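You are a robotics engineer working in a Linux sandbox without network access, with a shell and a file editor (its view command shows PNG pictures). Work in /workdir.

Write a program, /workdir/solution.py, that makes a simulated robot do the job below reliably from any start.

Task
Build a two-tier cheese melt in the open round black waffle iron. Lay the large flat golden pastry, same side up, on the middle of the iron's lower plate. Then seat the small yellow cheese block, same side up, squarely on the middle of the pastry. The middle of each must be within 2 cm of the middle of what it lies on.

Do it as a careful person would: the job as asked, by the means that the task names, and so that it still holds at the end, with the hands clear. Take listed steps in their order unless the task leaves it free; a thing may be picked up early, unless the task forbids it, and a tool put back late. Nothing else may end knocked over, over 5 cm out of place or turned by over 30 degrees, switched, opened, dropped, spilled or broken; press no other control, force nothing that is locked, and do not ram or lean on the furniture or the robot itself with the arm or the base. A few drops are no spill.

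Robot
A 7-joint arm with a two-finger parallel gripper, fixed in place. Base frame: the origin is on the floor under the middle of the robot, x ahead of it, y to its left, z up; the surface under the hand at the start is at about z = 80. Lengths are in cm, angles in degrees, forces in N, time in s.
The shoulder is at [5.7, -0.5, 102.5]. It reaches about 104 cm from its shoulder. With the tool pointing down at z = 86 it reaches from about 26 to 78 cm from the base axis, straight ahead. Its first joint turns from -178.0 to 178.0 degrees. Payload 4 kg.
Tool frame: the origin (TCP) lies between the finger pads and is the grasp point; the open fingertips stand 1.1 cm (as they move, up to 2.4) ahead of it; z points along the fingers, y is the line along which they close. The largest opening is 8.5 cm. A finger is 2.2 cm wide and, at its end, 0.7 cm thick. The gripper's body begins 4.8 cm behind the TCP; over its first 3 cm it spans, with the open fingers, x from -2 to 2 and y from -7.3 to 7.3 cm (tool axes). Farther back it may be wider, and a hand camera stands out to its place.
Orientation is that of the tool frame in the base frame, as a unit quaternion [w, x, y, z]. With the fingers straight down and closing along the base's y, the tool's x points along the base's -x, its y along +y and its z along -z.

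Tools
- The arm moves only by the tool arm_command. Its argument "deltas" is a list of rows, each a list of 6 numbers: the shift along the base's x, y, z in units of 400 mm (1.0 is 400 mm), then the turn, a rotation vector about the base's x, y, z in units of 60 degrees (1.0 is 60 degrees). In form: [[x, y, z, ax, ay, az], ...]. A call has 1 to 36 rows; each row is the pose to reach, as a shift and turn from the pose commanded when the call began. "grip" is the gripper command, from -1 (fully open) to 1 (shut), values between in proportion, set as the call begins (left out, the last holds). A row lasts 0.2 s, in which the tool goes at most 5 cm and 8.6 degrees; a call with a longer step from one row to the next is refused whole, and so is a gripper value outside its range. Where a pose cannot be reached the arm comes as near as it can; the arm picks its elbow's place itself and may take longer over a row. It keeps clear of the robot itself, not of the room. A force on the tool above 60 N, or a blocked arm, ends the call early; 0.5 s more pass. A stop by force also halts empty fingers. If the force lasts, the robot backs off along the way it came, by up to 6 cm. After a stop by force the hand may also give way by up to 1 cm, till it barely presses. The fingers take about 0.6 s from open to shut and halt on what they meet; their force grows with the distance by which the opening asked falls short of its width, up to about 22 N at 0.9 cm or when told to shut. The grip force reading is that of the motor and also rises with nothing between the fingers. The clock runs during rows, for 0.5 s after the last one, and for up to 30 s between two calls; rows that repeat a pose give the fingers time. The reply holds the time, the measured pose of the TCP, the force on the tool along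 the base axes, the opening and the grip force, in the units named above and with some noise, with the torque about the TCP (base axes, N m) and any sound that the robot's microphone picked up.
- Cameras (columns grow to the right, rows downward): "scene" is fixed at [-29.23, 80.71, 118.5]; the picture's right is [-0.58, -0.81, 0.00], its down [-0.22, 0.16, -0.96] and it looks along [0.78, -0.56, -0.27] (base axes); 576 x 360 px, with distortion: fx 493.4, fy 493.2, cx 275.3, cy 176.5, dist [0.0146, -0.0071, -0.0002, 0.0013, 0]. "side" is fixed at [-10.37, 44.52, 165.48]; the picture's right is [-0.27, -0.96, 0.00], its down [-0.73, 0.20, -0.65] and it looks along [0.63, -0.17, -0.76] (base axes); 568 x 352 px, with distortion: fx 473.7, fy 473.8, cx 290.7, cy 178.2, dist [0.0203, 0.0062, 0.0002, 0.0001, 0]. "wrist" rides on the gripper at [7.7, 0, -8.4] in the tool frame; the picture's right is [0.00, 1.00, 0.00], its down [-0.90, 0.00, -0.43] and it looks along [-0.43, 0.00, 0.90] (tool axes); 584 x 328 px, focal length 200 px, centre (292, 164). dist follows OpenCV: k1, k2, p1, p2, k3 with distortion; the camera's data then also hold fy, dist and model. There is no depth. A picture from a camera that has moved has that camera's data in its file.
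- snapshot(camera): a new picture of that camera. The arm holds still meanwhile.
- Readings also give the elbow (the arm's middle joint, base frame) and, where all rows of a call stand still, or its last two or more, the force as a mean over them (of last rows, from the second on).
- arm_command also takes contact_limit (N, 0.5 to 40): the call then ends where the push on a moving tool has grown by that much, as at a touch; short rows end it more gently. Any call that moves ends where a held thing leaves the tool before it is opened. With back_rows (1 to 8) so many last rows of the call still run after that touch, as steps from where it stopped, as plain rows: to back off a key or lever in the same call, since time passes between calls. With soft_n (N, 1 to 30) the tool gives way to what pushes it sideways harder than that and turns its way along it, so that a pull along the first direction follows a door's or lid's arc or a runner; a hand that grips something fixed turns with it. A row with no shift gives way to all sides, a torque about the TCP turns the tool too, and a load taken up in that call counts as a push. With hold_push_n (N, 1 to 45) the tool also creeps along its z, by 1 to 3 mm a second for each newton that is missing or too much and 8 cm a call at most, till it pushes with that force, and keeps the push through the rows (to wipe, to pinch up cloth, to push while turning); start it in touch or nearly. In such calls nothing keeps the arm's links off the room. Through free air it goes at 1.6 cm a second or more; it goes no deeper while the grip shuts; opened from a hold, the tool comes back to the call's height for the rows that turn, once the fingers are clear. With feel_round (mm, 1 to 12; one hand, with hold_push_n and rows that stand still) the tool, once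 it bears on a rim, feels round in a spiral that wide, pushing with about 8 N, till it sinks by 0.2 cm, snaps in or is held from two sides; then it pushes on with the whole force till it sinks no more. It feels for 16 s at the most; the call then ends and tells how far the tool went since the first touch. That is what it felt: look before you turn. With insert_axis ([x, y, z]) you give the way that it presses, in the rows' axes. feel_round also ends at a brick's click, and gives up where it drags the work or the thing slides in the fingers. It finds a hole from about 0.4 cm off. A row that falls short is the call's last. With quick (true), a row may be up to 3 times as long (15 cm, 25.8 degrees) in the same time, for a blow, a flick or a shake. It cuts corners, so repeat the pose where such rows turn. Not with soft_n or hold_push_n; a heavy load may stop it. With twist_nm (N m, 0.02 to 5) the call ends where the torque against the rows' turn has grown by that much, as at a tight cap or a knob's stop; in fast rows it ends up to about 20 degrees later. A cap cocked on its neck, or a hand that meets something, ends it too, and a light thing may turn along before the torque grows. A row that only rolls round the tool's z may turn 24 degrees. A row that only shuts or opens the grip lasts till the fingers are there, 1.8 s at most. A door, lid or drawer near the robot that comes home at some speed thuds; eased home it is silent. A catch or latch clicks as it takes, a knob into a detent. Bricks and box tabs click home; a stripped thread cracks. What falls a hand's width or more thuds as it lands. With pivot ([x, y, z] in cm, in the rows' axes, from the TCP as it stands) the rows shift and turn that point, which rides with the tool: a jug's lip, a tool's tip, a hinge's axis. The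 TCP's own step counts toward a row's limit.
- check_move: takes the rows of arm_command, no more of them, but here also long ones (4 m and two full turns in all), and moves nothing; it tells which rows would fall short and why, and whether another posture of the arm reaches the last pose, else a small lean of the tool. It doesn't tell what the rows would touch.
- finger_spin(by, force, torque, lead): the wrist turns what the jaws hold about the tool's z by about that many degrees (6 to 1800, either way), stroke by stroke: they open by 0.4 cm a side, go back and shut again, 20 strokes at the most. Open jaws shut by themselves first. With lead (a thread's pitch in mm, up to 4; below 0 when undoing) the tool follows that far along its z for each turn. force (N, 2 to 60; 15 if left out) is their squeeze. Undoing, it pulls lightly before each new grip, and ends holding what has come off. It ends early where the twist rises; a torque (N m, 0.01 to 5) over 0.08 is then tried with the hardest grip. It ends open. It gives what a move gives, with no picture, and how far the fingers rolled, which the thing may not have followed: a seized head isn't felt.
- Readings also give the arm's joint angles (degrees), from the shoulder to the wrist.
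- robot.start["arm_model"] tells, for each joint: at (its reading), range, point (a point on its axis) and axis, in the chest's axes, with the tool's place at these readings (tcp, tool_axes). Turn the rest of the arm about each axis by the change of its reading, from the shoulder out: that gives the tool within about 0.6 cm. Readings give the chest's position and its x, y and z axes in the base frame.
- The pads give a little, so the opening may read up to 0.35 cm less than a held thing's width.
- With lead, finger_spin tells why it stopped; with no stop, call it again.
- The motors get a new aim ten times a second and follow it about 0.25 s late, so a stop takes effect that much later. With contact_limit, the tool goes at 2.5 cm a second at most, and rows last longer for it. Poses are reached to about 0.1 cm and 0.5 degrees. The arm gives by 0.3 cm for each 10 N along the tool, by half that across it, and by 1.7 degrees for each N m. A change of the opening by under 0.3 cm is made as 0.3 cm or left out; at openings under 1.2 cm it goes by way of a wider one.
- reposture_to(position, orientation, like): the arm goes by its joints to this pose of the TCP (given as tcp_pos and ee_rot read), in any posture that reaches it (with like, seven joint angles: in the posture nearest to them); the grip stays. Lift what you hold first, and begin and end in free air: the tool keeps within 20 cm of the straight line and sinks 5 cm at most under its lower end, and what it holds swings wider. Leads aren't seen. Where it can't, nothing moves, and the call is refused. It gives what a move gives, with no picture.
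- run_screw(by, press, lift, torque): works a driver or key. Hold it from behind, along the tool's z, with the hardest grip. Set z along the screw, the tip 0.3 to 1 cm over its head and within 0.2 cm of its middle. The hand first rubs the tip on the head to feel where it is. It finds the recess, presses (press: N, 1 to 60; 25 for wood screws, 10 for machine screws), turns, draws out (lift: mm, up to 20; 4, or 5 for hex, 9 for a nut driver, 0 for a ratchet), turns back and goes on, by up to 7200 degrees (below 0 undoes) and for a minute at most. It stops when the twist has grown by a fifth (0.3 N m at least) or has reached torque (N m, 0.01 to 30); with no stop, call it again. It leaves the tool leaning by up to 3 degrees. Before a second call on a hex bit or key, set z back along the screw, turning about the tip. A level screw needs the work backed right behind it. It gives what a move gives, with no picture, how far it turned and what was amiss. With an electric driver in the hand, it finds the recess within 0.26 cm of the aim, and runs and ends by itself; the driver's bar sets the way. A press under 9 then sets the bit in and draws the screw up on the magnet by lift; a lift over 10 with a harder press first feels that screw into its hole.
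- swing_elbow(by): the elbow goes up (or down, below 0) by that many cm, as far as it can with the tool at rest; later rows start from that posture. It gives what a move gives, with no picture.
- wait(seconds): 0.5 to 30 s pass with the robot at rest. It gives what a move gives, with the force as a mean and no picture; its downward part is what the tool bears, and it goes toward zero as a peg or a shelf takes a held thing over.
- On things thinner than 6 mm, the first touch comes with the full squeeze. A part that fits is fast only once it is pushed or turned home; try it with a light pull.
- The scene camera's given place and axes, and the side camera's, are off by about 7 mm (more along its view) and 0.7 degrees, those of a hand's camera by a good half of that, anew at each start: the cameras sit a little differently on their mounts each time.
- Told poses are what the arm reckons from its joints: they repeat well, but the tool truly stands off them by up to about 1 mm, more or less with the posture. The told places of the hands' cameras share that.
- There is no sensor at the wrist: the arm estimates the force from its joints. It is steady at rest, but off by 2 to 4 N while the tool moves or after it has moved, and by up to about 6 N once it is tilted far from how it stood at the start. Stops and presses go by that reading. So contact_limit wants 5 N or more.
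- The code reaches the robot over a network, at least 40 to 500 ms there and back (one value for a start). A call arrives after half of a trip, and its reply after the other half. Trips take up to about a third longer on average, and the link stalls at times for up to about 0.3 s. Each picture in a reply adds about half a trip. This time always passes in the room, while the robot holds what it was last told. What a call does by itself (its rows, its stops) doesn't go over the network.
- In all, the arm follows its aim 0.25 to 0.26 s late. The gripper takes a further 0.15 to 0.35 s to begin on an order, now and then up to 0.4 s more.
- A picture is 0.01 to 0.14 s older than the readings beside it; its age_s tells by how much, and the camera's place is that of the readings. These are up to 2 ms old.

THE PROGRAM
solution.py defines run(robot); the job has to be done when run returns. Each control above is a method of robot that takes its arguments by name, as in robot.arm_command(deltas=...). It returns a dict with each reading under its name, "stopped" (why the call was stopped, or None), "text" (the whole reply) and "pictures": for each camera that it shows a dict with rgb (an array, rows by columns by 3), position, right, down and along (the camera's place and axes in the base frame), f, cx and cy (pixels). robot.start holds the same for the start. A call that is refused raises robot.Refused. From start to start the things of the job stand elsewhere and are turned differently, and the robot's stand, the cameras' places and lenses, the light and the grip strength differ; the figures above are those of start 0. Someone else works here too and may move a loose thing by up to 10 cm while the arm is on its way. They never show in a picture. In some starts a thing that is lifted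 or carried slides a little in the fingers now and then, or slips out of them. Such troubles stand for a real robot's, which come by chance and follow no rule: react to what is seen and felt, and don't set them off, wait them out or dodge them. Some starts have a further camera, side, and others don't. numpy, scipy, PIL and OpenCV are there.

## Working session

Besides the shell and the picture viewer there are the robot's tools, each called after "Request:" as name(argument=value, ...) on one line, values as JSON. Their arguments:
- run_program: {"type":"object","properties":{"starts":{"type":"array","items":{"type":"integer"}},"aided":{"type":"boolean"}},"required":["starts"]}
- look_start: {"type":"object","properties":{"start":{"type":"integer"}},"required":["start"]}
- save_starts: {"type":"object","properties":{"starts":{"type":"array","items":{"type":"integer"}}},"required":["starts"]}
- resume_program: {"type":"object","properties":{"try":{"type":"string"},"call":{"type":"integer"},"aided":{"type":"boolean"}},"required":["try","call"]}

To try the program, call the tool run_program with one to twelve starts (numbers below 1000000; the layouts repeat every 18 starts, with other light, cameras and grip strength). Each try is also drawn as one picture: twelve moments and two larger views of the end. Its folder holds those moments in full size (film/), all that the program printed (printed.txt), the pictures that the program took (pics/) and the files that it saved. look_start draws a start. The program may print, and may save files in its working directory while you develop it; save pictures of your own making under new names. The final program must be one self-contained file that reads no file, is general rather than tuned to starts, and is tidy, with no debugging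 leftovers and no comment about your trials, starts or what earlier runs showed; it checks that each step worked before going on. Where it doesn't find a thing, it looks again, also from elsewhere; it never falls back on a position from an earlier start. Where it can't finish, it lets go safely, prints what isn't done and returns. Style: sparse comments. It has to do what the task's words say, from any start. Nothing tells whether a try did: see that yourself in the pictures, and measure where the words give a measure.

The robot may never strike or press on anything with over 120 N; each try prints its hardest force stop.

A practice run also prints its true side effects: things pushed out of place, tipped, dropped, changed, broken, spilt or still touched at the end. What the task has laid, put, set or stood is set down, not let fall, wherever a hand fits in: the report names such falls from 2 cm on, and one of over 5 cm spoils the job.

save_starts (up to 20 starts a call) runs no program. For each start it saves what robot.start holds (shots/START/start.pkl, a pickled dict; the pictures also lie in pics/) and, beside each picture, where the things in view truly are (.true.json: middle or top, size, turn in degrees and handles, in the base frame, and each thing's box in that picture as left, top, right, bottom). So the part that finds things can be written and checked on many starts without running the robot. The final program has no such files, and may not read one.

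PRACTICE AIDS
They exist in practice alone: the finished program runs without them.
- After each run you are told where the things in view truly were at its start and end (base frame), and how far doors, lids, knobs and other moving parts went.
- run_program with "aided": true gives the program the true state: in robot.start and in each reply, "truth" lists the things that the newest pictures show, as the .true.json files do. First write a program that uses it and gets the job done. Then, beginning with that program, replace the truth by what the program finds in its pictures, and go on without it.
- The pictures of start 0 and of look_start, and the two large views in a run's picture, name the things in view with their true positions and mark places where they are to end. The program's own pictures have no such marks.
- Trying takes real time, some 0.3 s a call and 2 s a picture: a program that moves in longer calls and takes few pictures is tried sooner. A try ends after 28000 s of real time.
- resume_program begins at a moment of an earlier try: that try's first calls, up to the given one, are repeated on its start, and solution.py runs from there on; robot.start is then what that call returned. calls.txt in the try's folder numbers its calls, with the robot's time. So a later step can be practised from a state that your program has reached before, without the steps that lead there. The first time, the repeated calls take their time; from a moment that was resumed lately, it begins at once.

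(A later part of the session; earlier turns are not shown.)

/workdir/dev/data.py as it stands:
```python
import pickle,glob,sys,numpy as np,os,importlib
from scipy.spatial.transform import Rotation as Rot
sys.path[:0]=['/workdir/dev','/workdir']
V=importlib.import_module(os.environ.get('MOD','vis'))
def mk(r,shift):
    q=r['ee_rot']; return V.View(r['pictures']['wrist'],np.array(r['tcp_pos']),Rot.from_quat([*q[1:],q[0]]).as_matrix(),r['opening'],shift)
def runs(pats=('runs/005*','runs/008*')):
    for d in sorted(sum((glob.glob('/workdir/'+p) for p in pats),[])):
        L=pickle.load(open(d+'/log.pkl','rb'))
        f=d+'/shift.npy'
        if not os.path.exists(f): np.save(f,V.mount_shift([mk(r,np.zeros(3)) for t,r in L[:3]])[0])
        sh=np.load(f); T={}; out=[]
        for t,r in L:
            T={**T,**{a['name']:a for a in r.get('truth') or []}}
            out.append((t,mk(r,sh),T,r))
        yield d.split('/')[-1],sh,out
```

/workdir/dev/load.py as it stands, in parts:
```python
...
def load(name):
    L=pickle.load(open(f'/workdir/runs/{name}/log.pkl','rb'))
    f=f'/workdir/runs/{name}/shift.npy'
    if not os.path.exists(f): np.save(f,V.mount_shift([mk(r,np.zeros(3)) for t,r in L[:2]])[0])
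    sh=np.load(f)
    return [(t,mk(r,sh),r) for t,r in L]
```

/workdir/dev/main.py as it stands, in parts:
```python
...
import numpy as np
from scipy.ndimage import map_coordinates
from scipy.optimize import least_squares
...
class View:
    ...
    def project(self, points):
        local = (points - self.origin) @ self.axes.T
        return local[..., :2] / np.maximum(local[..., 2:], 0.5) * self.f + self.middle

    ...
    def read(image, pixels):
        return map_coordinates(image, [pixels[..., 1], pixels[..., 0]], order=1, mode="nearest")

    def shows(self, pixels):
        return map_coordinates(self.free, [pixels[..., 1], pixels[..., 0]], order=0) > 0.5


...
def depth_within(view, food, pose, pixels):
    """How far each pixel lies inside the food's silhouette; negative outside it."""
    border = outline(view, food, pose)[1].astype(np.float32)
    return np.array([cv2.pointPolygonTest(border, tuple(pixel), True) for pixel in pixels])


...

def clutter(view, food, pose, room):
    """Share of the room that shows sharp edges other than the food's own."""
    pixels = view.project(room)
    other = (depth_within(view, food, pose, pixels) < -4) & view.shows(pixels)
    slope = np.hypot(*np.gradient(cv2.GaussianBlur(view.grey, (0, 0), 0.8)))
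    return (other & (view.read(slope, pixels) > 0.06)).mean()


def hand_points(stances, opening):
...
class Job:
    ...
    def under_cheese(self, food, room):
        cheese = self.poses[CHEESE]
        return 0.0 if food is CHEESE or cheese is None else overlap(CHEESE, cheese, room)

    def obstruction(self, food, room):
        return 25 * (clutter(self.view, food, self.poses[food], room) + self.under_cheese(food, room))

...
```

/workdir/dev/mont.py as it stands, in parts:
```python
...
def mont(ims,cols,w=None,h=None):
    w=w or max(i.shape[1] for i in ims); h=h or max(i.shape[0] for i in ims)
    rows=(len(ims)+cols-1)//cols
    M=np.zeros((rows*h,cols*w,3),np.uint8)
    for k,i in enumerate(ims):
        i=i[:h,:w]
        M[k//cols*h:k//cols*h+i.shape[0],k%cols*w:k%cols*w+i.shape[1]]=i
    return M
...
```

```bash
cd /workdir && sed -n 900,1241p dev/main.py
```

```text
    def route(self, now, goal, z):
        """Stances at height z that lead to goal without passing near the back of the counter."""
        iron = self.iron
        aside = abs(iron.left(now.tcp) - iron.left(goal.tcp))
        if apart(now.tcp, goal.tcp) < 11 and abs(now.yaw - goal.yaw) < 40 and aside < 5:
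            return []
        return [s.to(iron.at(LANE, iron.left(s.tcp), z)) for s in (now, goal) if iron.ahead(s.tcp) > LANE]

    def way_to(self, goal):
        now, way = self.arm.stance, []
        if self.iron is not None:
            over_iron = apart(now.tcp, self.iron.centre) < 14
            floor = PLATE_Z + 13 if over_iron else COUNTER_Z + 11
            way = [now.raised(floor - now.tcp[2])] if now.tcp[2] < floor - 1 else []
            leaving = Stance(now.tcp, now.yaw) if over_iron else now
            way += self.route(leaving, goal, float(np.clip(goal.tcp[2], COUNTER_Z + 14, COUNTER_Z + 20)))
        return *way, goal

    def travel(self, goal):
        """Take the empty hand to goal; a twisted arm is first straightened out in free air."""
        arm = self.arm
        if not arm.is_twisted and (arm.move(*self.way_to(goal)) or not arm.is_twisted):
            return
        if self.iron is not None:
            arm.move(*self.way_to(arm.stance.to(FREE_AIR)))
        if arm.tcp[2] < FREE_AIR[2] - 8:
            arm.move(arm.stance.at_height(FREE_AIR[2]))
        if arm.tcp[2] > FREE_AIR[2] - 8:
            arm.untwist()
        arm.move(*self.way_to(goal))

    def withdraw(self):
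        now = self.arm.stance
        self.arm.move(now.raised(np.clip(SURVEY_Z - 16 - now.tcp[2], 0, HOVER)), step=2.0)

    # Picking up

    def under_cheese(self, food, room):
        cheese = self.poses[CHEESE]
        return 0.0 if food is CHEESE or cheese is None else overlap(CHEESE, cheese, room)

    def obstruction(self, food, room):
        return 25 * (clutter(self.view, food, self.poses[food], room) + self.under_cheese(food, room))

    def rated_grasps(self, food, pose):
        """The ways to grip the food at this pose, with costs that count the lack of room."""
        for cost, grasp in grasps(food, pose):
            cost += crowding(grasp_sweep(food, grasp), self.iron, self.pail)
            yield cost + self.obstruction(food, finger_room(grasp, food.opening)), grasp

    def choose_grasp(self, food, blocked):
        """The grasp with the most room that has not been blocked before."""
        options = [(cost + abs(grasp.yaw - self.arm.yaw) / 150 + 5 * sum(map(grasp.is_like, blocked)), grasp)
                   for cost, grasp in self.rated_grasps(food, self.poses[food])]
        if not options:
            raise Unfinished(f"the {food.name} is out of reach")
        return min(options, key=lambda option: option[0])[1]

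    def is_hemmed_in(self, blocked):
        """Whether the pastry, on the counter, leans on something or leaves no room for an easy grasp."""
        def lacks_room(grasp):
            return (into_pail(grasp_sweep(PASTRY, grasp), self.pail) > 0
                    or self.under_cheese(PASTRY, finger_room(grasp, PASTRY.opening)) > 0)

        pose = self.poses[PASTRY]
        options = list(grasps(PASTRY, pose))
        if apart(pose.centre, self.iron.centre) < 11 or not options:
            return False
        easy = [grasp for cost, grasp in options if cost < min(option[0] for option in options) + 1.5]
        setbacks = sum(apart(other.tcp, pose.centre) < 2.5 for other in blocked)
        return pose.tilt > 20 or setbacks > 1 or all(map(lacks_room, easy))

    def choose_push(self, blocked):
        """First and last stance of the push that has room itself and leaves the pastry best placed."""
        pose, options = self.poses[PASTRY], []
        for direction in pose.yaw + np.arange(0, 360, 90):
            place = pose.centre + PUSH_LENGTH * unit(direction)
            if self.iron.ahead(place) < min(FRONT, self.iron.ahead(pose.centre) - 2):
                continue
            after = Pose.flat([*place[:2], COUNTER_Z + PASTRY.size[2] / 2], pose.yaw)
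            outcome = min((cost for cost, _ in self.rated_grasps(PASTRY, after)), default=50)
            outcome += 3 * self.obstruction(PASTRY, footprint(PASTRY, after))
            for cost, first, last in pushes(pose, direction):
                cost += crowding(push_sweep(first, last), self.iron, self.pail)
                cost += self.obstruction(PASTRY, finger_room(first, PUSH_OPENING))
                options.append((outcome + cost + 10 * sum(map(first.is_like, blocked)), first, last))
        return min(options, key=lambda option: option[0], default=(0, None, None))[1:]

    def sees_pastry_at(self, place):
        """Look down on this place with the fingertips higher than the pail."""
        self.travel(Stance(place, wrist_turn(place, self.iron.heading)[0]).raised(PAIL_TOP + 4 - place[2]))
        return self.spot(PASTRY, self.look()) is not None

    def push_clear(self, blocked):
        """Push the pastry along the counter to where the open hand fits round it; False if it is not seen."""
        arm = self.arm
        if not self.sees_pastry_at(self.poses[PASTRY].centre):
            return False
        pose = self.poses[PASTRY]
        first, last = self.choose_push(blocked)
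        if first is None or not self.is_hemmed_in(blocked):
            return True
        arm.grip(PUSH_OPENING)
        self.travel(first.backed(HOVER))
        if not has_colour(self.look(), PASTRY, pose, known=pose):
            return False
        if not arm.move(first.backed(3.5), first, step=0.4, contact_limit=6):
            arm.move(first, step=0.2, contact_limit=6)
        if np.linalg.norm(arm.tcp - first.tcp) > 1.0 or not arm.move(last, step=0.4, contact_limit=8):
            blocked.append(first)
        place = pose.centre + (arm.tcp - first.tcp) * (1, 1, 0)
        arm.move(arm.stance.backed(HOVER), step=2.0)
        return self.sees_pastry_at(place)

    def aim(self, food, blocked):
        """Hover over the food till the best grasp settles; None if the food is not seen there."""
        grasp = None
        for _ in range(3):
            while food is PASTRY and self.pushes_left and self.is_hemmed_in(blocked):
                self.pushes_left -= 1
                if not self.push_clear(blocked):
                    return None
            choice = self.choose_grasp(food, blocked)
            if grasp and choice.is_like(grasp):
                break
            grasp = choice
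            self.travel(grasp.raised(HOVER))
            if not self.spot(food, self.look()):
                return None
        return grasp if apart(grasp.tcp, self.poses[food].centre) < 3.5 else None

    def descend(self, food, grasp, blocked):
        """Bring the open fingers round the food, looking on the way; False if it moved or the way is blocked."""
        arm = self.arm
        arm.grip(food.opening)
        for height, drift in ((5.0, 1.5), (0.0, 0.8)):
            pose = self.poses[food]
            grasp = grasp_stance(food, pose, grasp.yaw + wrap(pose.yaw - grasp.yaw, food.symmetry), grasp.lean)
            goal = grasp.raised(height)
            arm.move(grasp.raised(max(height, 3.5)), goal, step=0.5, contact_limit=6)
            if arm.tcp[2] > goal.tcp[2] + 0.25:
                arm.move(goal, step=0.2, contact_limit=6)
            seen = self.spot(food, self.look())
            if not (apart(seen.centre, pose.centre) < drift if seen else has_colour(self.view, food, pose, known=pose)):
                return False
            if np.linalg.norm(arm.tcp - goal.tcp) > 0.8:
                blocked.append(grasp)
                return False
        return True

    def close_on(self, food):
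        """Tell whether the food is held. A weak grip is taken anew, as a tighter one would crush the pastry."""
        arm = self.arm
        for least in (FIRM_GRIP, FIRM_GRIP, FIRM_GRIP, WEAK_GRIP):
            for opening in food.closing:
                arm.grip(opening)
            if arm.steady_grip() > least:
                break
            arm.grip(food.opening)
        else:
            return False
        length = max(food.size[:2], key=lambda side: abs(side - arm.opening))
        squeezed = replace(food, shape=food.shape * (length / food.size[0], arm.opening / food.size[1], 1))
        gripped = Pose.flat(self.poses[food].centre, arm.yaw).within(arm.frame)
        gripped.centre[1] = 0.0
        self.hold = Hold(food, squeezed, arm.stance, gripped, gripped)
        return True

    def pick_up(self, food):
        missed, blocked = [], []
        if self.poses[food] is None:
            self.find(food)
        for _ in range(12):
            expected = self.poses[food].centre
            grasp = self.aim(food, blocked)
            if grasp is not None:
                if not self.descend(food, grasp, blocked):
                    continue
                if self.close_on(food):
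                    return
                self.withdraw()
                self.look()
            missed.append(expected)
            self.find(food, missed)
        raise Unfinished(f"the {food.name} could not be gripped")

    # Carrying and setting down

    def check_hold(self):
        """See how the held food hangs; raises Slipped if it is gone."""
        arm, hold = self.arm, self.hold
        gripped = hold.gripped.carried_by(arm.frame)
        pose = spot_held(self.look(), hold.squeezed, gripped)
        slid = np.linalg.norm(pose.centre - gripped.centre) if pose.fit > FAIR_FIT else np.inf
        if slid > 1.2 and arm.grip_force < 2 * FIRM_GRIP and arm.steady_grip() < NO_GRIP:
            self.hold = None
            raise Slipped(f"the {hold.food.name} slipped out of the fingers")
        if slid < 3.0:
            hold.hanging = pose.within(arm.frame)
            lowest_then, lowest_now = (p.place(hold.squeezed.shape)[:, 2].min() for p in (gripped, pose))
            hold.sag = max(0.0, lowest_then - lowest_now)

    def carry(self, *stances, step=3.0):
        """Move with the held food, higher by as much as it sags."""
        for goal in stances:
            for _ in range(5):
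                sag = self.hold.sag
                arrived = self.arm.move(goal.raised(max(0.0, sag - 0.4)), step=step)
                struck = self.arm.was_struck
                self.check_hold()
                if struck or arrived and self.hold.sag < sag + 0.8:
                    break
            if not arrived:
                raise Unfinished(f"the way with the {self.hold.food.name} is blocked or out of reach")

    def goal(self, food):
        """The middle and direction of what the food is to lie on."""
        if food is PASTRY:
            return self.iron.centre, self.iron.heading
        pastry, heading = self.poses[PASTRY], self.iron.heading
        return np.array([*pastry.centre[:2], PLATE_Z + PASTRY_TOP]), heading + wrap(pastry.yaw - heading, 90)

    def sees_goal(self):
        """Update the goal from the newest view; False if it is no longer there."""
        view, hold = self.view, self.hold
        view.hide(hold.hanging.carried_by(self.arm.frame).place(hold.food.shape))
        iron = refine_iron(view, self.iron, turn=False)
        if iron is None:
            return False
        self.iron = iron
        if hold.food is CHEESE:
            pastry = fit_food(view, PASTRY, self.poses[PASTRY], least=0.25, known=self.poses[PASTRY])
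            if pastry.fit < FAIR_FIT or apart(pastry.centre, iron.centre) > ALLOWED_MISS:
                return False
            if apart(pastry.centre, self.poses[PASTRY].centre) > 0.5:
                self.poses[PASTRY] = pastry
        return True

    def seat(self):
        """The stance that rests the held food on its goal. A leaning hand leans to the right, away from the lid."""
        hold = self.hold
        middle, heading = self.goal(hold.food)
        stance = Stance(middle, heading)
        if hold.taken_at.lean > 10:
            slant = -120 if hold.food is PASTRY else wrap(heading - self.iron.heading + 150, 90) - 150
            stance = Stance(middle, self.iron.heading + slant, round(hold.taken_at.lean))
        z = middle[2] + hold.food.size[2] / 2 - (stance.tool @ hold.gripped.centre)[2] + 0.05
        return stance.to(middle - stance.tool @ hold.hanging.centre).at_height(z)

    def set_down(self, seat):
        """Ease the held food down till it rests, and let go."""
        arm, food = self.arm, self.hold.food
        z = seat.tcp[2] + max(0.0, self.hold.sag - food.give)
        arm.move(seat.at_height(arm.tcp[2]), step=1.0)
        for rise, step in ((1.3, 0.5), (1.3, 0.25), (0.0, 0.15)):
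            if arm.tcp[2] > z + rise + 0.15:
                arm.move(seat.at_height(z + rise), step=step, contact_limit=5)
        if arm.tcp[2] > z + 0.9:
            arm.move(seat.at_height(z), step=0.15, contact_limit=5)
        arm.grip(food.opening)
        self.hold = None

    def put_back(self):
        now, spot = self.arm.stance, self.hold.taken_at
        z = max(now.tcp[2], spot.tcp[2] + 2)
        self.carry(now.at_height(z), *self.route(now, spot, z), spot.at_height(z))
        self.set_down(spot)

    def deliver(self):
        """Carry the held food low over the counter and in over the iron's front, and set it down."""
        food, iron, start, seat = self.hold.food, self.iron, self.arm.stance, self.seat()
        clear_z = seat.tcp[2] + (3.4 if food is PASTRY else 2.3)
        self.carry(start.raised(1.5), step=0.75)
        if apart(start.tcp, iron.centre) < 13 and abs(start.yaw - seat.yaw) < 100:
            self.carry(start.at_height(max(clear_z, start.tcp[2] + 1.5)))
            stops = (0.0,)
        else:
            z = start.tcp[2] + CARRY_LIFT
            gate = Stance(iron.at(LANE, 0, z), iron.heading - 90 if seat.lean else seat.yaw, seat.lean)
            self.carry(start.raised(CARRY_LIFT), *self.route(start, gate, z), gate)
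            self.carry(gate.to(iron.at(LANE + 3, 0, clear_z)))
            stops = (5.0, 0.0)
        for short in stops:
            self.carry(seat.to(seat.tcp - short * unit(iron.heading)).at_height(clear_z), step=2.5)
            goal_seen = self.sees_goal()
            seat = self.seat()
        if goal_seen:
            self.set_down(seat)
            self.poses[food] = Pose.flat(self.goal(food)[0] + food.size[2] / 2 * UP, seat.yaw)
        else:
            self.put_back()

    def transfer(self, food):
        for _ in range(10):
            self.pick_up(food)
            try:
                self.deliver()
                self.withdraw()
                return
            except Slipped as slip:
                print(f"Picking up again: {slip}.")
                self.arm.grip(MAX_OPENING)
                self.withdraw()
                self.look()
                self.find(food)
        raise Unfinished(f"the {food.name} keeps slipping out of the fingers")

    def build(self):
        self.calibrate()
        overview = self.view
        self.find_iron()
        for food in TIERS:
            self.spot(food, overview)
        for _ in range(8):
            food = CHEESE if self.placed[PASTRY] else PASTRY
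            self.transfer(food)
            self.inspect(food)
            if self.placed[CHEESE]:
                return
        raise Unfinished("the tiers would not stay centred")

    def stand_clear(self):
        try:
            if self.hold is not None:
                self.put_back()
        except Unfinished:
            if self.hold is not None:
                self.set_down(self.arm.stance.at_height(self.hold.taken_at.tcp[2]))
        self.arm.grip(MAX_OPENING)
        if self.iron is not None:
            self.travel(Stance(self.iron.at(-12, 0, SURVEY_Z - 10), self.iron.heading))


def run(robot):
    job = Job(robot)
    for step in (job.build, job.stand_clear):
        try:
            step()
        except (Unfinished, robot.Refused) as reason:
            print(f"Stopped: {reason}.")
    for food, done in job.placed.items():
        print(f"The {food.name} is {'in place' if done else 'NOT in place'}.")
```

```bash
cd /workdir && cat dev/wrap.py dev/exp_hem.py; echo ------; cat dev/ev_push2.py; echo -----; cat dev/lg.sh dev/lp.sh dev/lq.sh; ls runs | tail -20
```

```text
# ---- development wrapper
import pickle as _pk, traceback as _tb
_run = run
def _log(*a): print(*a, file=open('log.txt', 'a'))
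class _Spy:
    def __init__(s, r): s._r = r; s.start = r.start; s.Refused = r.Refused; s.L = [('start', r.start)]; s.last = r.start
    def __getattr__(s, n):
        def f(**k):
            r = getattr(s._r, n)(**k)
            who = [x.name for x in _tb.extract_stack()[:-1] if x.name not in ('look', 'move', 'f')][-1]
            if n == 'snapshot': s.L.append((who, {**s.last, **r})); _log('  pic', len(s.L) - 1, who)
            else:
                s.last = {a: b for a, b in r.items() if a != 'pictures'}
                _log(who, r['time'], r['tcp_pos'], 'F', r['contact_force'], 'o', r['opening'], r['grasp_force'], 'j', [round(j) for j in r['joint angles']], 'el', [round(j) for j in r['elbow']], (r['stopped'] or '')[:60], 'REACH' if 'out of reach' in r['text'] else '')
            return r
        return f
def _trace(o, name, fmt):
    g = o[name] if isinstance(o, dict) else getattr(o, name)
    def h(*a, **k):
        r = g(*a, **k); _log('   ', name, fmt(r, a)); return r
    o.__setitem__(name, h) if isinstance(o, dict) else setattr(o, name, h)
_p = lambda p: p and f'{p.centre.round(2)} yaw {p.yaw:.1f} tilt {np.degrees(np.arccos(min(1, p.turn[2, 2]))):.0f} fit {p.fit:.2f}'
_trace(Job, 'spot', lambda r, a: f'{a[1].name} {_p(r)}')
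_trace(globals(), 'spot_held', lambda r, a: _p(r))
_trace(Job, 'check_hold', lambda r, a: f'sag {a[0].hold.sag:.2f} off {a[0].hold.hanging.centre-a[0].hold.gripped.centre}')
_trace(Job, 'sees_goal', lambda r, a: r)
_trace(globals(), 'refine_iron', lambda r, a: r)
_trace(Job, 'choose_grasp', lambda r, a: r)
_trace(Job, 'choose_push', lambda r, a: r)
_trace(Job, 'is_hemmed_in', lambda r, a: r)
_trace(globals(), 'spot_pail', lambda r, a: r)
_trace(globals(), 'mount_shift', lambda r, a: r)
def run(robot):
    np.set_printoptions(precision=2, suppress=True)
    s = _Spy(robot)
    if 'wrist' not in robot.start.get('pictures', {}):
        s.start = {**robot.start, 'pictures': robot.snapshot(camera='wrist')['pictures']}; s.L[0] = ('start', s.start); _log(list(s.start))
    try: _run(s)
    finally: _pk.dump(s.L, open('log.pkl', 'wb'))

# ---- practice harness: leave the pastry in an awkward place once
_deliver = Job.deliver; _hem = {'todo': True}; _MODES = ['cheese']
def _stage(self):
    if not (_hem['todo'] and self.hold.food is PASTRY): return _deliver(self)
    _hem['todo'] = False
    arm, iron = self.arm, self.iron
    rng = np.random.default_rng(int(abs(np.sum(arm.robot.start['pictures']['scene']['position'])) * 1e4))
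    mode = rng.choice(_MODES); start = arm.stance; z = start.tcp[2] + CARRY_LIFT
    if self.poses[CHEESE] is None: return _deliver(self)
    cheese = self.poses[CHEESE].centre
    def bring(centre, yaw):
        s = Stance(np.array([*centre[:2], z]), wrist_turn(centre, yaw)[0], start.lean)
        s = min((Stance(s.tcp, wrist_turn(centre, yaw + t)[0], start.lean) for t in (0, 180)), key=lambda q: abs(q.yaw + 40))
        s = s.to(s.tcp - s.tool @ self.hold.gripped.centre).at_height(z)
        self.carry(start.raised(CARRY_LIFT), *self.route(start, s, z), s); return s
    if mode == 'cheese':
        yaw = rng.uniform(-100, 10); off = rng.uniform(1.5, 4.5) * unit(yaw + rng.choice([-90, 90])) + rng.uniform(-4, 4) * unit(yaw)
        if rng.random() < 0.25: off = rng.uniform(3, 6) * unit(yaw + rng.choice([0, 180])) + rng.uniform(-1, 1) * unit(yaw + 90)
        print('STAGE cheese', off.round(1), round(yaw)); bring(cheese + off, yaw); arm.grip(8.5); self.hold = None
        raise Slipped('staged')
    for _ in range(500):
        if mode == 'pail': thing, radius, phi, gap = self.pail, PAIL_FOOT, rng.uniform(150, 205), rng.uniform(0.8, 4.0)
        else: thing, radius, phi, gap = iron.centre, 9.4, rng.uniform(135, 158), rng.uniform(0.5, 2.5)
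        normal = phi + rng.uniform(-25, 25)
        target = thing + (radius + gap + 3.4) * unit(normal) + (radius + gap + 3.4) * np.tan(np.radians(phi - normal)) * unit(normal + 90)
        first = target + PUSH_LENGTH * unit(normal)
        free = apart(target, iron.centre) > (17 if mode == 'pail' else 0) and (mode == 'pail' or apart(target, self.pail) > 15.5)
        if free and apart(first, cheese) > 12 and apart(first + 6 * unit(normal), cheese) > 9 and apart(first, SHOULDER) < 69: break
    else:
        print('STAGE none'); return _deliver(self)
    print('STAGE', mode, 'gap', round(gap, 1), target.round(1), 'normal', round(normal))
    s = bring(first, normal + 90); self.set_down(s.at_height(start.tcp[2])); self.withdraw(); arm.grip(PUSH_OPENING)
    self.poses[PASTRY] = Pose.flat([*first[:2], 81.1], normal + 90); self.spot(PASTRY, self.look())
    _, a, b = min(((c + crowding(push_sweep(a, b), iron, self.pail), a, b) for c, a, b in pushes(self.poses[PASTRY], normal + 180)), key=lambda o: o[0])
    self.travel(a.backed(HOVER)); arm.move(a.backed(3.5), a, b, step=0.5); arm.move(b.to(b.tcp + 3 * unit(normal)), b.to(b.tcp + 8 * unit(normal)).raised(9), step=2)
    raise Slipped('staged')
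Job.deliver = _stage
------
from load import *
from mont import mont
import cv2,re
np.set_printoptions(precision=1,suppress=True,linewidth=200)
def jobat(name,k,cheese,iron):
    t,v,r=load(name)[k]
    j=V.Job.__new__(V.Job); j.iron=V.Iron(np.array([*iron,84.1]),0); j.pail=j.iron.at(2.5,20.3,80); j.poses={V.PASTRY:None,V.CHEESE:cheese}; j.view=v
    j.spot(V.PASTRY,v); return j,r
if __name__=='__main__':
    ims=[]
    for k in (11,20):
        j,r=jobat('066_start7022',k,V.Pose.flat([32.9,27.9,81.75],-115),(63.5,26.5)); pose=j.poses[V.PASTRY]; v=j.view
        im=np.ascontiguousarray(r['pictures']['wrist']['rgb'][...,::-1])
        slope=np.hypot(*np.gradient(cv2.GaussianBlur(v.grey,(0,0),0.8))); im2=im.copy(); im2[slope>0.06]=(0,0,255); ims+=[im,im2]
        print(k,pose.centre,pose.yaw,pose.tilt)
        for d in pose.yaw+np.arange(0,360,90):
            place=pose.centre+8*V.unit(d); after=V.Pose.flat([*place[:2],81.1],pose.yaw); fp=V.footprint(V.PASTRY,after)
            print(round(d),place,'grasp',round(min(c for c,_ in j.rated_grasps(V.PASTRY,after)),1),'clut',round(V.clutter(v,V.PASTRY,pose,fp),3),'cheese',round(j.under_cheese(V.PASTRY,fp),3),'shown',round(v.shows(v.project(fp)).mean(),2),
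              [(round(f.yaw),f.lean,round(c+V.crowding(V.push_sweep(f,l),j.iron,j.pail)+j.obstruction(V.PASTRY,V.finger_room(f,3)),1)) for c,f,l in V.pushes(pose,d)])
    cv2.imwrite('a.png',mont(ims,2))
-----
#!/bin/bash
cut -c1-175 /workdir/runs/$1/log.txt | sed -E 's/np.float(64|32)//g; s/stopped in row ([0-9]+): the held thing left.*/LEFT\1/; s/stopped in row ([0-9]+): the force on.*/TOUCH\1/; s/Stance\(tcp=array//; s/([0-9]\.[0-9]{2})[0-9]+/\1/g' | sed -n "${2:-1},${3:-400}p"
#!/bin/bash
# pushes and grasp attempts after staging
awk '/^_stage/{n=NR} {a[NR]=$0} END{for(i=n;i<=NR;i++) print a[i]}' /workdir/runs/$1/log.txt | sed -E 's/np.float(64|32)//g; s/stopped in row ([0-9]+): the held thing left.*/LEFT\1/; s/stopped in row ([0-9]+): the force on.*/TOUCH\1/; s/Stance\(tcp=array//g; s/([0-9]\.[0-9])[0-9]+/\1/g; s/ el \[[^]]*\]//' | grep -v -E '^grip|^steady|  pic|hemmed_in False' | awk '/^carry/{exit} {print}' | cut -c1-170 | head -${2:-60}
#!/bin/bash
awk '/^_stage|^bring/{n=NR} /^grip/&&!n{g=NR} {a[NR]=$0} END{for(i=1;i<=NR;i++) print a[i]}' /workdir/runs/$1/log.txt | awk 'f{print} /^withdraw/&&!f{f=1;print}' | sed -E 's/np.float(64|32)//g; s/stopped in row ([0-9]+): the held thing left.*/LEFT\1/; s/stopped in row ([0-9]+): the force on.*/TOUCH\1/; s/Stance\(tcp=array//g; s/([0-9]\.[0-9])[0-9]+/\1/g; s/ j \[[^]]*\] el \[[^]]*\]//' | grep -v -E '^steady|hemmed_in|check_hold|refine_iron|sees_goal' | awk '/  pic/{p=$2; next} {print (p?"#"p:"") $0; p=""}' | cut -c1-150 | sed -n "${2:-1},${3:-70}p"
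064_start7018
064_start7020
065_start7002
065_start7004
065_start7007
065_start7010
065_start7015
065_start7017
065_start7018
065_start7022
066_start7005
066_start7007
066_start7013
066_start7019
066_start7022
066_start7023
066_start7025
066_start7031
066_start7036
066_start7038
```

```bash
cd /workdir/dev && cat load.py mont.py; python ev_push2.py; cat ../runs/066_start7022/printed.txt; ls ../runs/066_start7022 ../runs/066_start7022/film
```

```text
import os; os.environ['MOD']='main'
from data import *
import re
def load(name):
    L=pickle.load(open(f'/workdir/runs/{name}/log.pkl','rb'))
    f=f'/workdir/runs/{name}/shift.npy'
    if not os.path.exists(f): np.save(f,V.mount_shift([mk(r,np.zeros(3)) for t,r in L[:2]])[0])
    sh=np.load(f)
    return [(t,mk(r,sh),r) for t,r in L]
import pickle,sys,cv2,numpy as np
def mont(ims,cols,w=None,h=None):
    w=w or max(i.shape[1] for i in ims); h=h or max(i.shape[0] for i in ims)
    rows=(len(ims)+cols-1)//cols
    M=np.zeros((rows*h,cols*w,3),np.uint8)
    for k,i in enumerate(ims):
        i=i[:h,:w]
        M[k//cols*h:k//cols*h+i.shape[0],k%cols*w:k%cols*w+i.shape[1]]=i
    return M
if __name__=='__main__':
    st=[int(a) for a in sys.argv[3:]]
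    cam=sys.argv[1]
    ims=[]
    for s in st:
        d=pickle.load(open(f'shots/{s}/start.pkl','rb'))
        if cam not in d['pictures']: continue
        im=np.ascontiguousarray(d['pictures'][cam]['rgb'][:,:,::-1])
        cv2.putText(im,str(s),(5,20),0,0.7,(0,0,255),2)
        ims.append(im)
    cv2.imwrite(sys.argv[2],mont(ims,3))
11 [32.9 22.4 81.1] 145.26962155163523 0.0015822383740806828
145 [26.3 26.9 81.1] grasp 0.5 clut 0.089 cheese 0.076 shown 1.0 [(-215, 0, np.float64(5.7)), (-215, -30, np.float64(4.4)), (-215, 30, np.float64(5.8)), (-35, 0, np.float64(5.7)), (-35, -30, np.float64(5.8)), (-35, 30, np.float64(3.1))]
235 [28.3 15.8 81.1] grasp 2.5 clut 0.202 cheese 0.0 shown 1.0 [(-125, 0, np.float64(13.6)), (-125, -30, np.float64(12.6)), (-305, 0, np.float64(38.4)), (-305, 30, np.float64(37.5))]
325 [39.5 17.8 81.1] grasp 3.2 clut 0.156 cheese 0.0 shown 1.0 [(-35, 0, np.float64(3.3)), (-35, -30, np.float64(3.9)), (-35, 30, np.float64(5.4)), (-215, 0, np.float64(3.3)), (-215, -30, np.float64(5.4)), (-215, 30, np.float64(3.9))]
415 [37.5 28.9 81.1] grasp 4.0 clut 0.093 cheese 0.149 shown 1.0 [(-305, 0, np.float64(28.0)), (-305, 30, np.float64(29.2)), (-125, 0, np.float64(3.2)), (-125, -30, np.float64(4.4))]
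20 [39.3 17.8 81.1] 158.49057108847597 0.001582021602194883
158 [31.9 20.7 81.1] grasp 9.0 clut 0.053 cheese 0.0 shown 1.0 [(-202, 0, np.float64(7.8)), (-202, -30, np.float64(19.8)), (-202, 30, np.float64(7.5)), (-22, 0, np.float64(7.8)), (-22, -30, np.float64(7.5)), (-22, 30, np.float64(18.2))]
248 [36.4 10.3 81.1] grasp 0.2 clut 0.073 cheese 0.0 shown 1.0 [(-112, 0, np.float64(0.1)), (-112, -30, np.float64(1.6)), (-112, 30, np.float64(1.0)), (-292, 0, np.float64(16.6)), (-292, -30, np.float64(17.5)), (-292, 30, np.float64(18.0))]
338 [46.8 14.8 81.1] grasp 9.0 clut 0.349 cheese 0.0 shown 1.0 [(-22, 0, np.float64(0.0)), (-22, -30, np.float64(1.0)), (-22, 30, np.float64(1.7)), (-202, 0, np.float64(0.0)), (-202, -30, np.float64(3.3)), (-202, 30, np.float64(1.0))]
428 [42.3 25.2 81.1] grasp 0.0 clut 0.093 cheese 0.0 shown 1.0 [(-292, 0, np.float64(16.6)), (-292, -30, np.float64(17.5)), (-292, 30, np.float64(17.6)), (-112, 0, np.float64(0.1)), (-112, -30, np.float64(1.1)), (-112, 30, np.float64(1.0))]
STAGE cheese [ 0.9 -3.7  0. ] -49
Picking up again: staged.
The pastry is in place.
The cheese block is in place.
../runs/066_start7022:
calls.txt
film
film.png
log.pkl
log.txt
pics
printed.txt
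shift.npy
solution.py

../runs/066_start7022/film:
00_0s.png
01_17s.png
02_28s.png
03_44s.png
04_64s.png
05_87s.png
06_106s.png
07_126s.png
08_152s.png
09_181s.png
10_203s.png
11_232s.png
```

View /workdir/start0/pics/000_side.png

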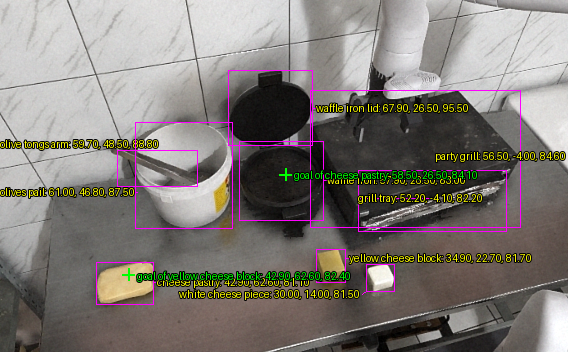

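View /workdir/dev/a.png

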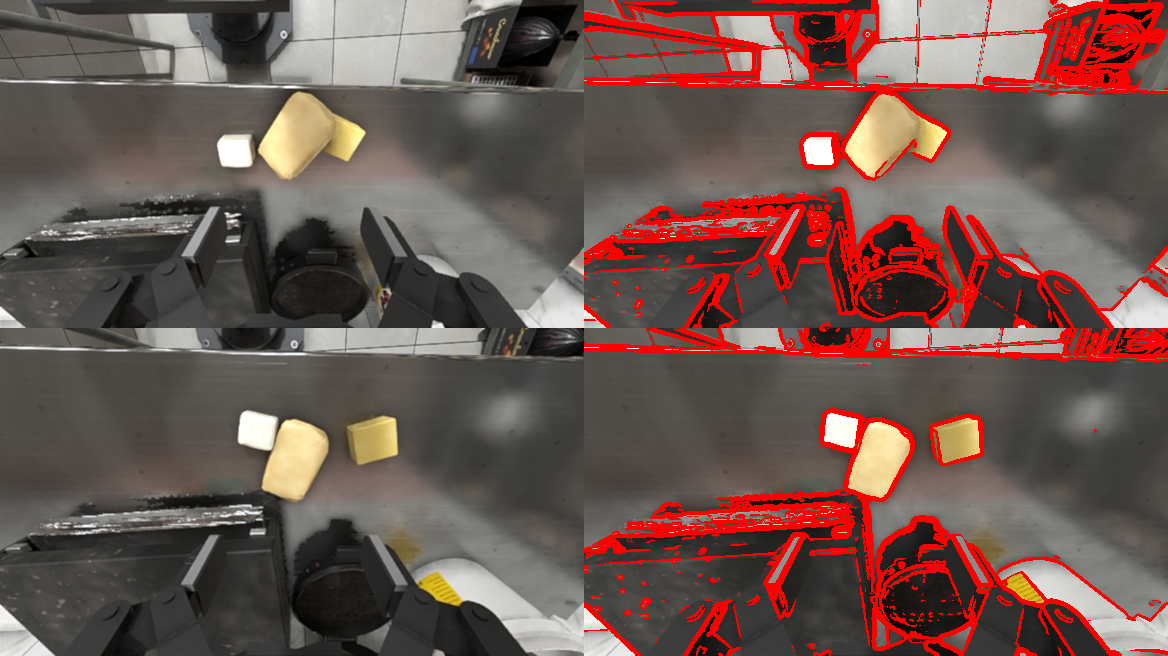

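```bash
cd /workdir/dev && cp main.py main_v9.py && python - <<'E'
s=open('main.py').read()
def rep(a,b):
    global s
    assert s.count(a)==1,a
    s=s.replace(a,b)
rep("from scipy.ndimage import map_coordinates","from scipy.ndimage import binary_fill_holes, map_coordinates")
rep('''def clutter(view, food, pose, room):
    """Share of the room that shows sharp edges other than the food's own."""
    pixels = view.project(room)
    other = (depth_within(view, food, pose, pixels) < -4) & view.shows(pixels)
    slope = np.hypot(*np.gradient(cv2.GaussianBlur(view.grey, (0, 0), 0.8)))
    return (other & (view.read(slope, pixels) > 0.06)).mean()
''','''def clutter(view, food, pose, room):
    """Shares of the room that show sharp edges, and light things within such edges, other than the food itself."""
    pixels = view.project(room)
    other = (depth_within(view, food, pose, pixels) < -4) & view.shows(pixels)
    slope = np.hypot(*np.gradient(cv2.GaussianBlur(view.grey, (0, 0), 0.8)))
    light = binary_fill_holes(slope > 0.06) & (view.grey > np.percentile(view.read(view.grey, pixels), 40) + 0.4)
    return (other & (view.read(slope, pixels) > 0.06)).mean(), (other * view.read(1.0 * light, pixels)).mean()
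''')
rep('''    def obstruction(self, food, room):
        return 25 * (clutter(self.view, food, self.poses[food], room) + self.under_cheese(food, room))
''','''    def obstruction(self, food, room):
        return 25 * (clutter(self.view, food, self.poses[food], room)[0] + self.under_cheese(food, room))
''')
open('main_t.py','w').write(s)
E
cat > ev_light.py <<'E'
from load import *
from mont import mont
import cv2,glob,re
from scipy.ndimage import binary_fill_holes
ims=[]
for d in sorted(glob.glob('/workdir/runs/066_*'))+sorted(glob.glob('/workdir/runs/065_*'))[:4]:
    name=d.split('/')[-1]; L=load(name)
    ks=[k for k,(t,v,r) in enumerate(L) if t=='sees_pastry_at']
    if not ks: continue
    t,v,r=L[ks[0]]
    im=np.ascontiguousarray(r['pictures']['wrist']['rgb'][...,::-1])
    slope=np.hypot(*np.gradient(cv2.GaussianBlur(v.grey,(0,0),0.8)))
    hat=cv2.morphologyEx(v.grey,cv2.MORPH_TOPHAT,np.ones((71,71),np.uint8))
    light=binary_fill_holes(slope>0.06)&(hat>0.55)
    light=cv2.morphologyEx(light.astype(np.uint8),cv2.MORPH_OPEN,np.ones((7,7),np.uint8))>0
    im2=im.copy(); im2[light]=(0.5*im2[light]+(0,0,127)).astype(np.uint8); cv2.putText(im2,name,(5,20),0,0.6,(0,255,0),2); ims.append(im2)
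cv2.imwrite('a.png',mont(ims,3))
E
python ev_light.py
```

```text
(no output)
```

View /workdir/dev/a.png

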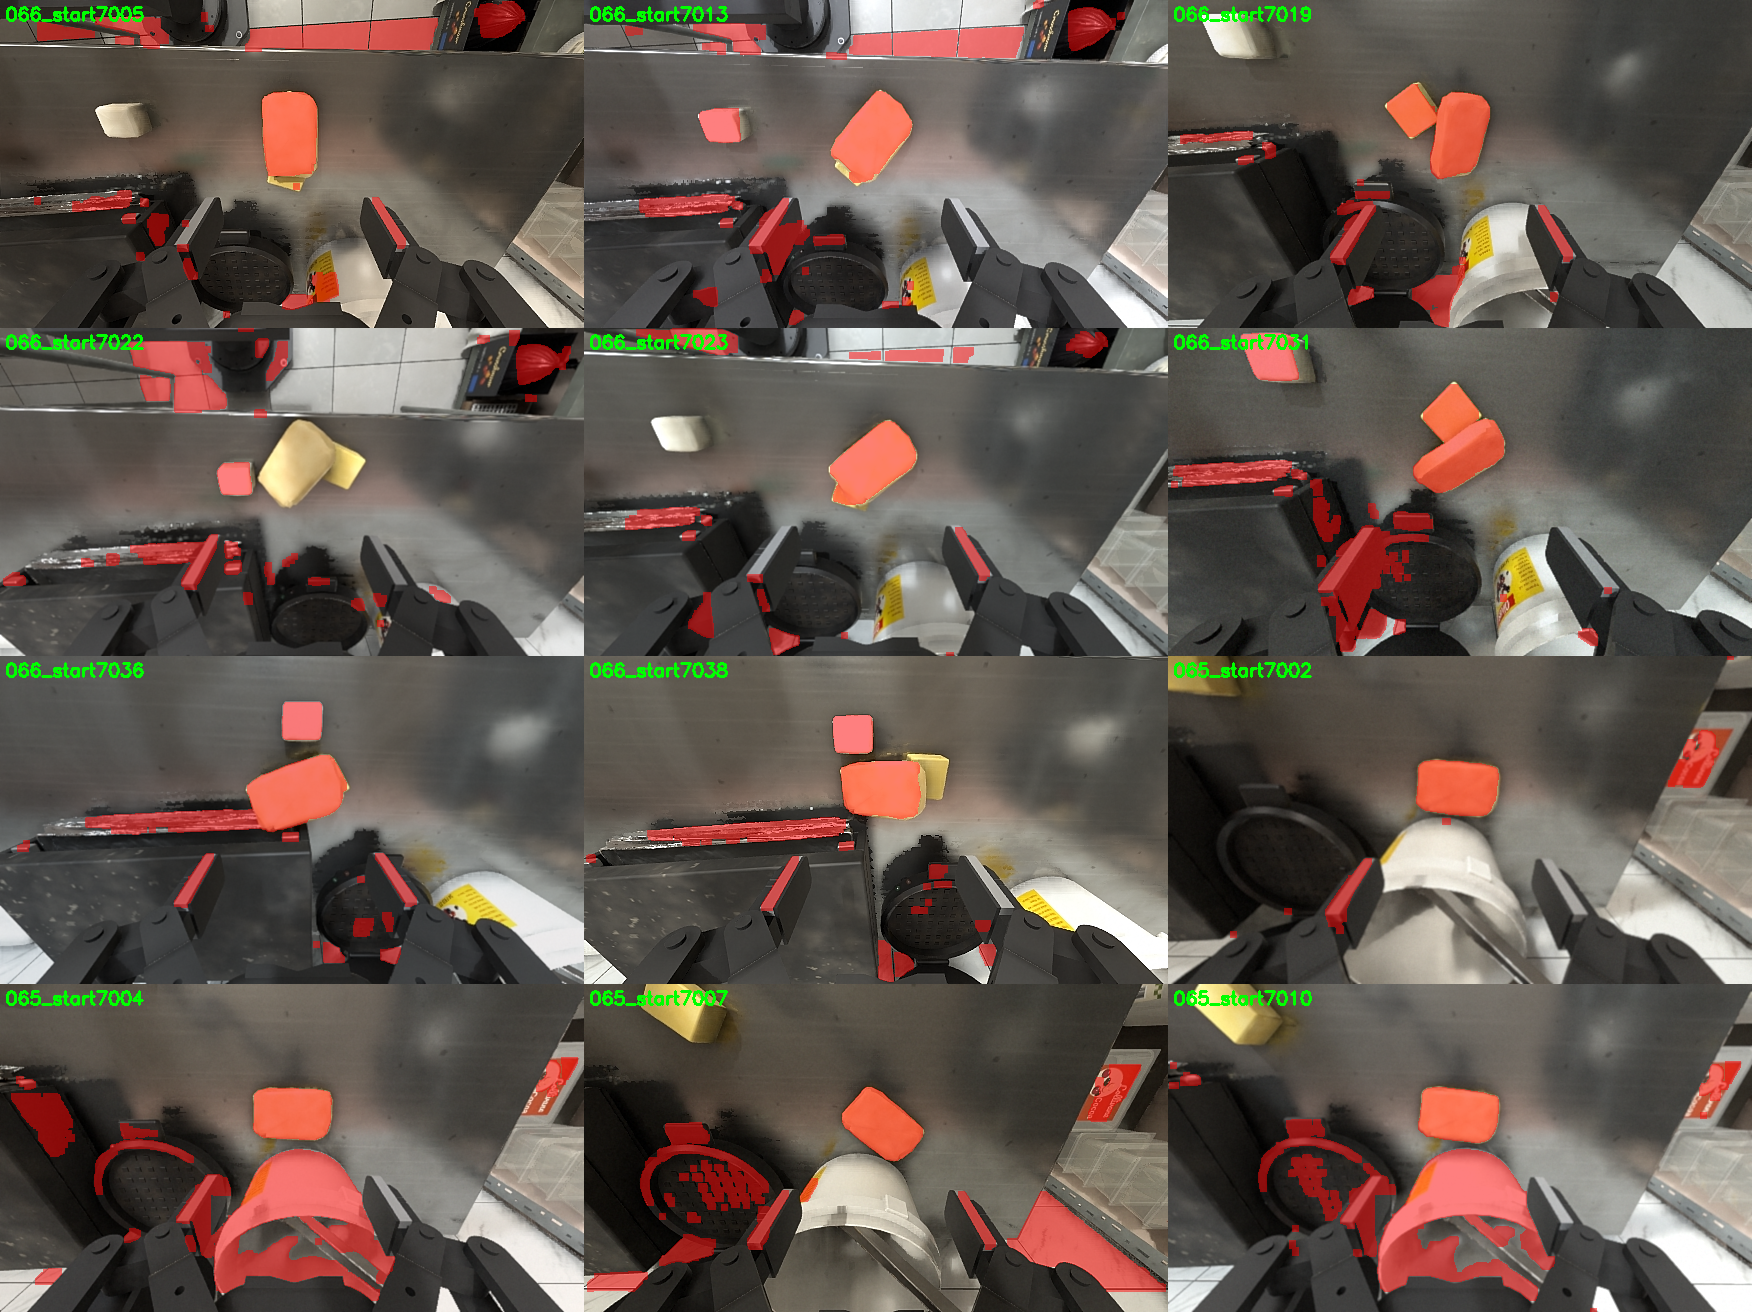

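```bash
cd /workdir/dev && python - <<'E'
s=open('ev_light.py').read()
a=s.index("    light=binary_fill"); b=s.index("    im2=im.copy()")
s=s[:a]+"    light=(hat>0.6)&(cv2.dilate(slope,np.ones((25,25),np.uint8))>0.12)&(v.grey>np.median(v.grey)+0.3)\n"+s[b:]
open('ev_light.py','w').write(s)
E
python ev_light.py
```

```text
(no output)
```

View /workdir/dev/a.png

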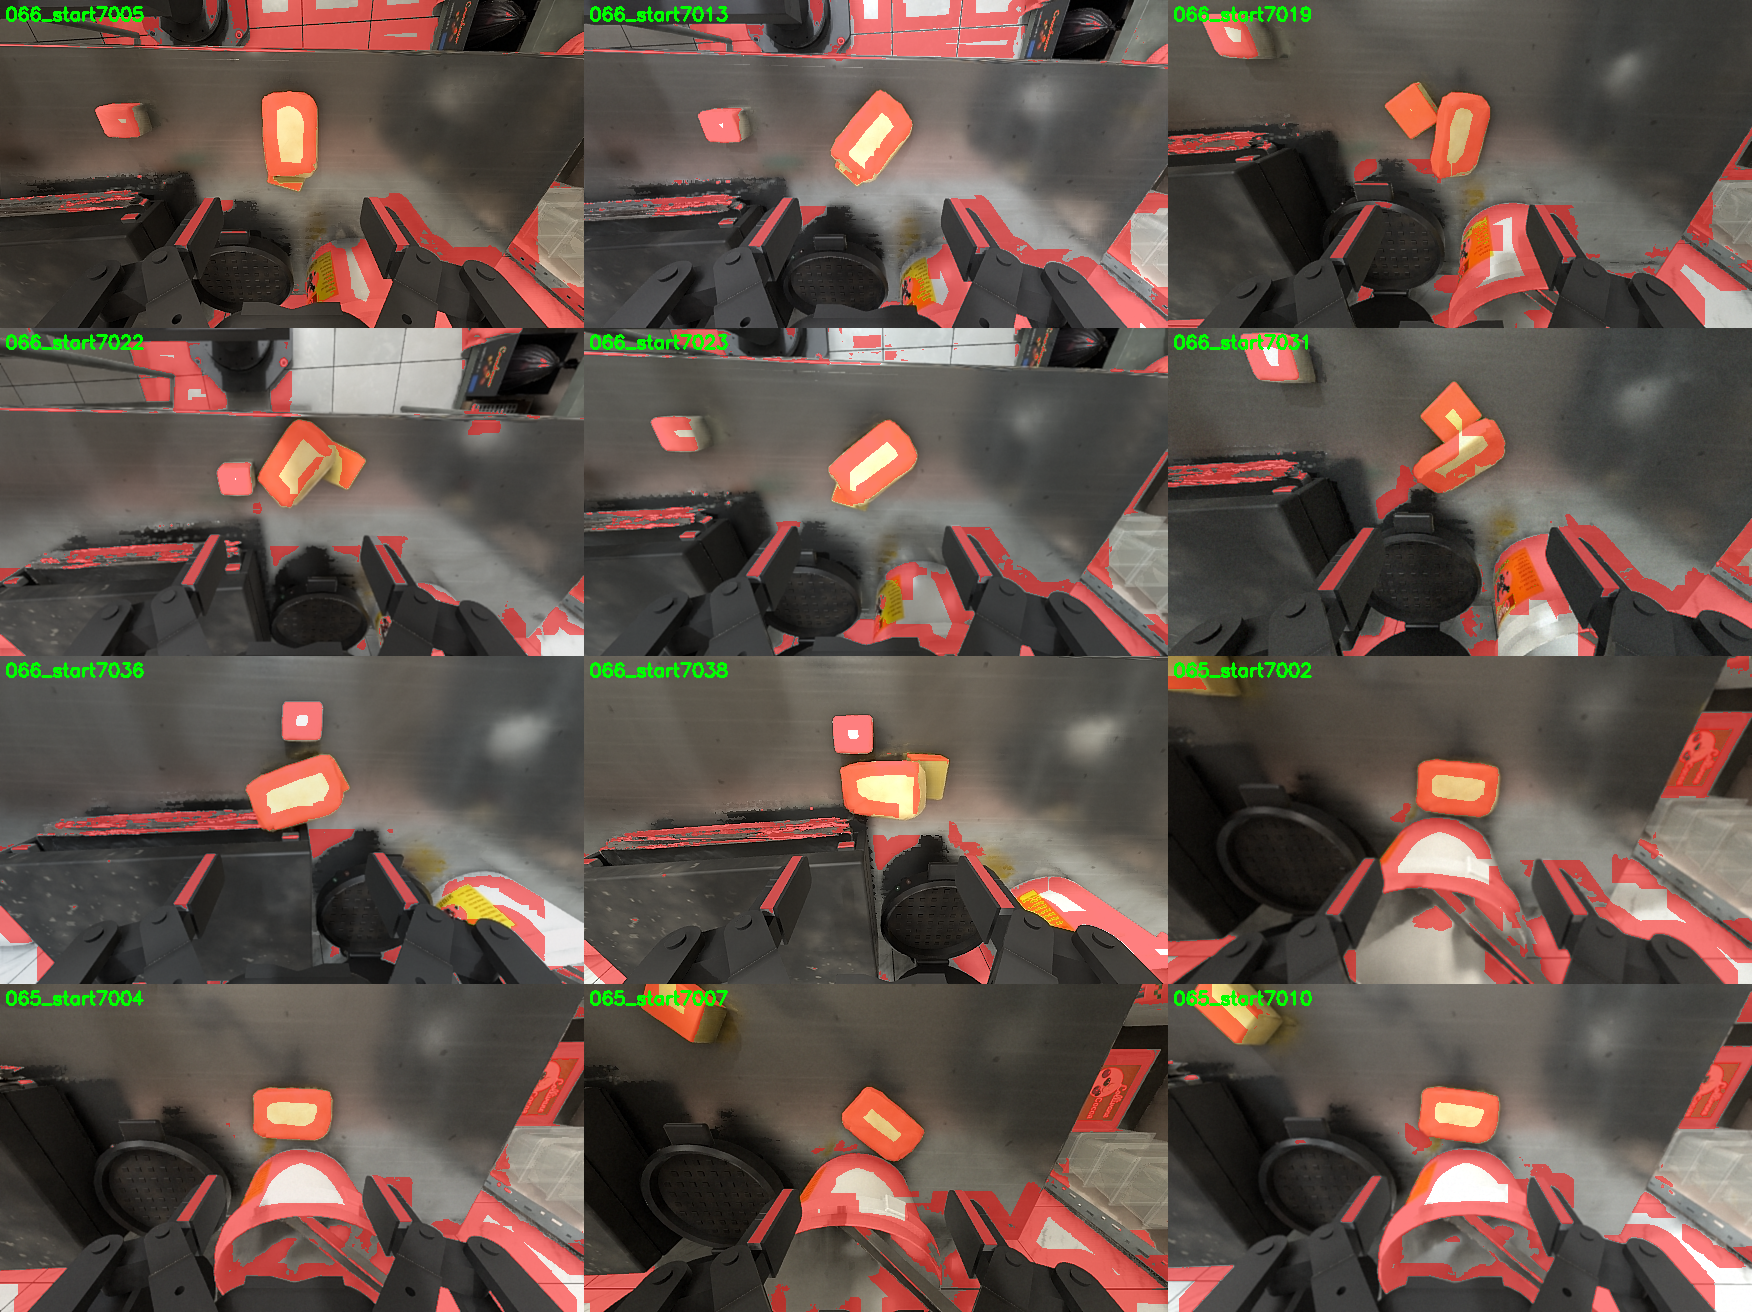

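```bash
cd /workdir/dev && python - <<'E'
s=open('ev_light.py').read()
a=s.index("    light=(hat"); b=s.index("    im2=im.copy()")
s=s[:a]+"    light=(cv2.dilate(slope,np.ones((31,31),np.uint8))>0.12)&(v.grey>np.median(v.grey)+0.6)&(v.yellow<0.15)&(v.free>0)\n    light=cv2.morphologyEx(light.astype(np.uint8),cv2.MORPH_OPEN,np.ones((5,5),np.uint8))>0\n"+s[b:]
open('ev_light.py','w').write(s)
E
python ev_light.py
```

```text
(no output)
```

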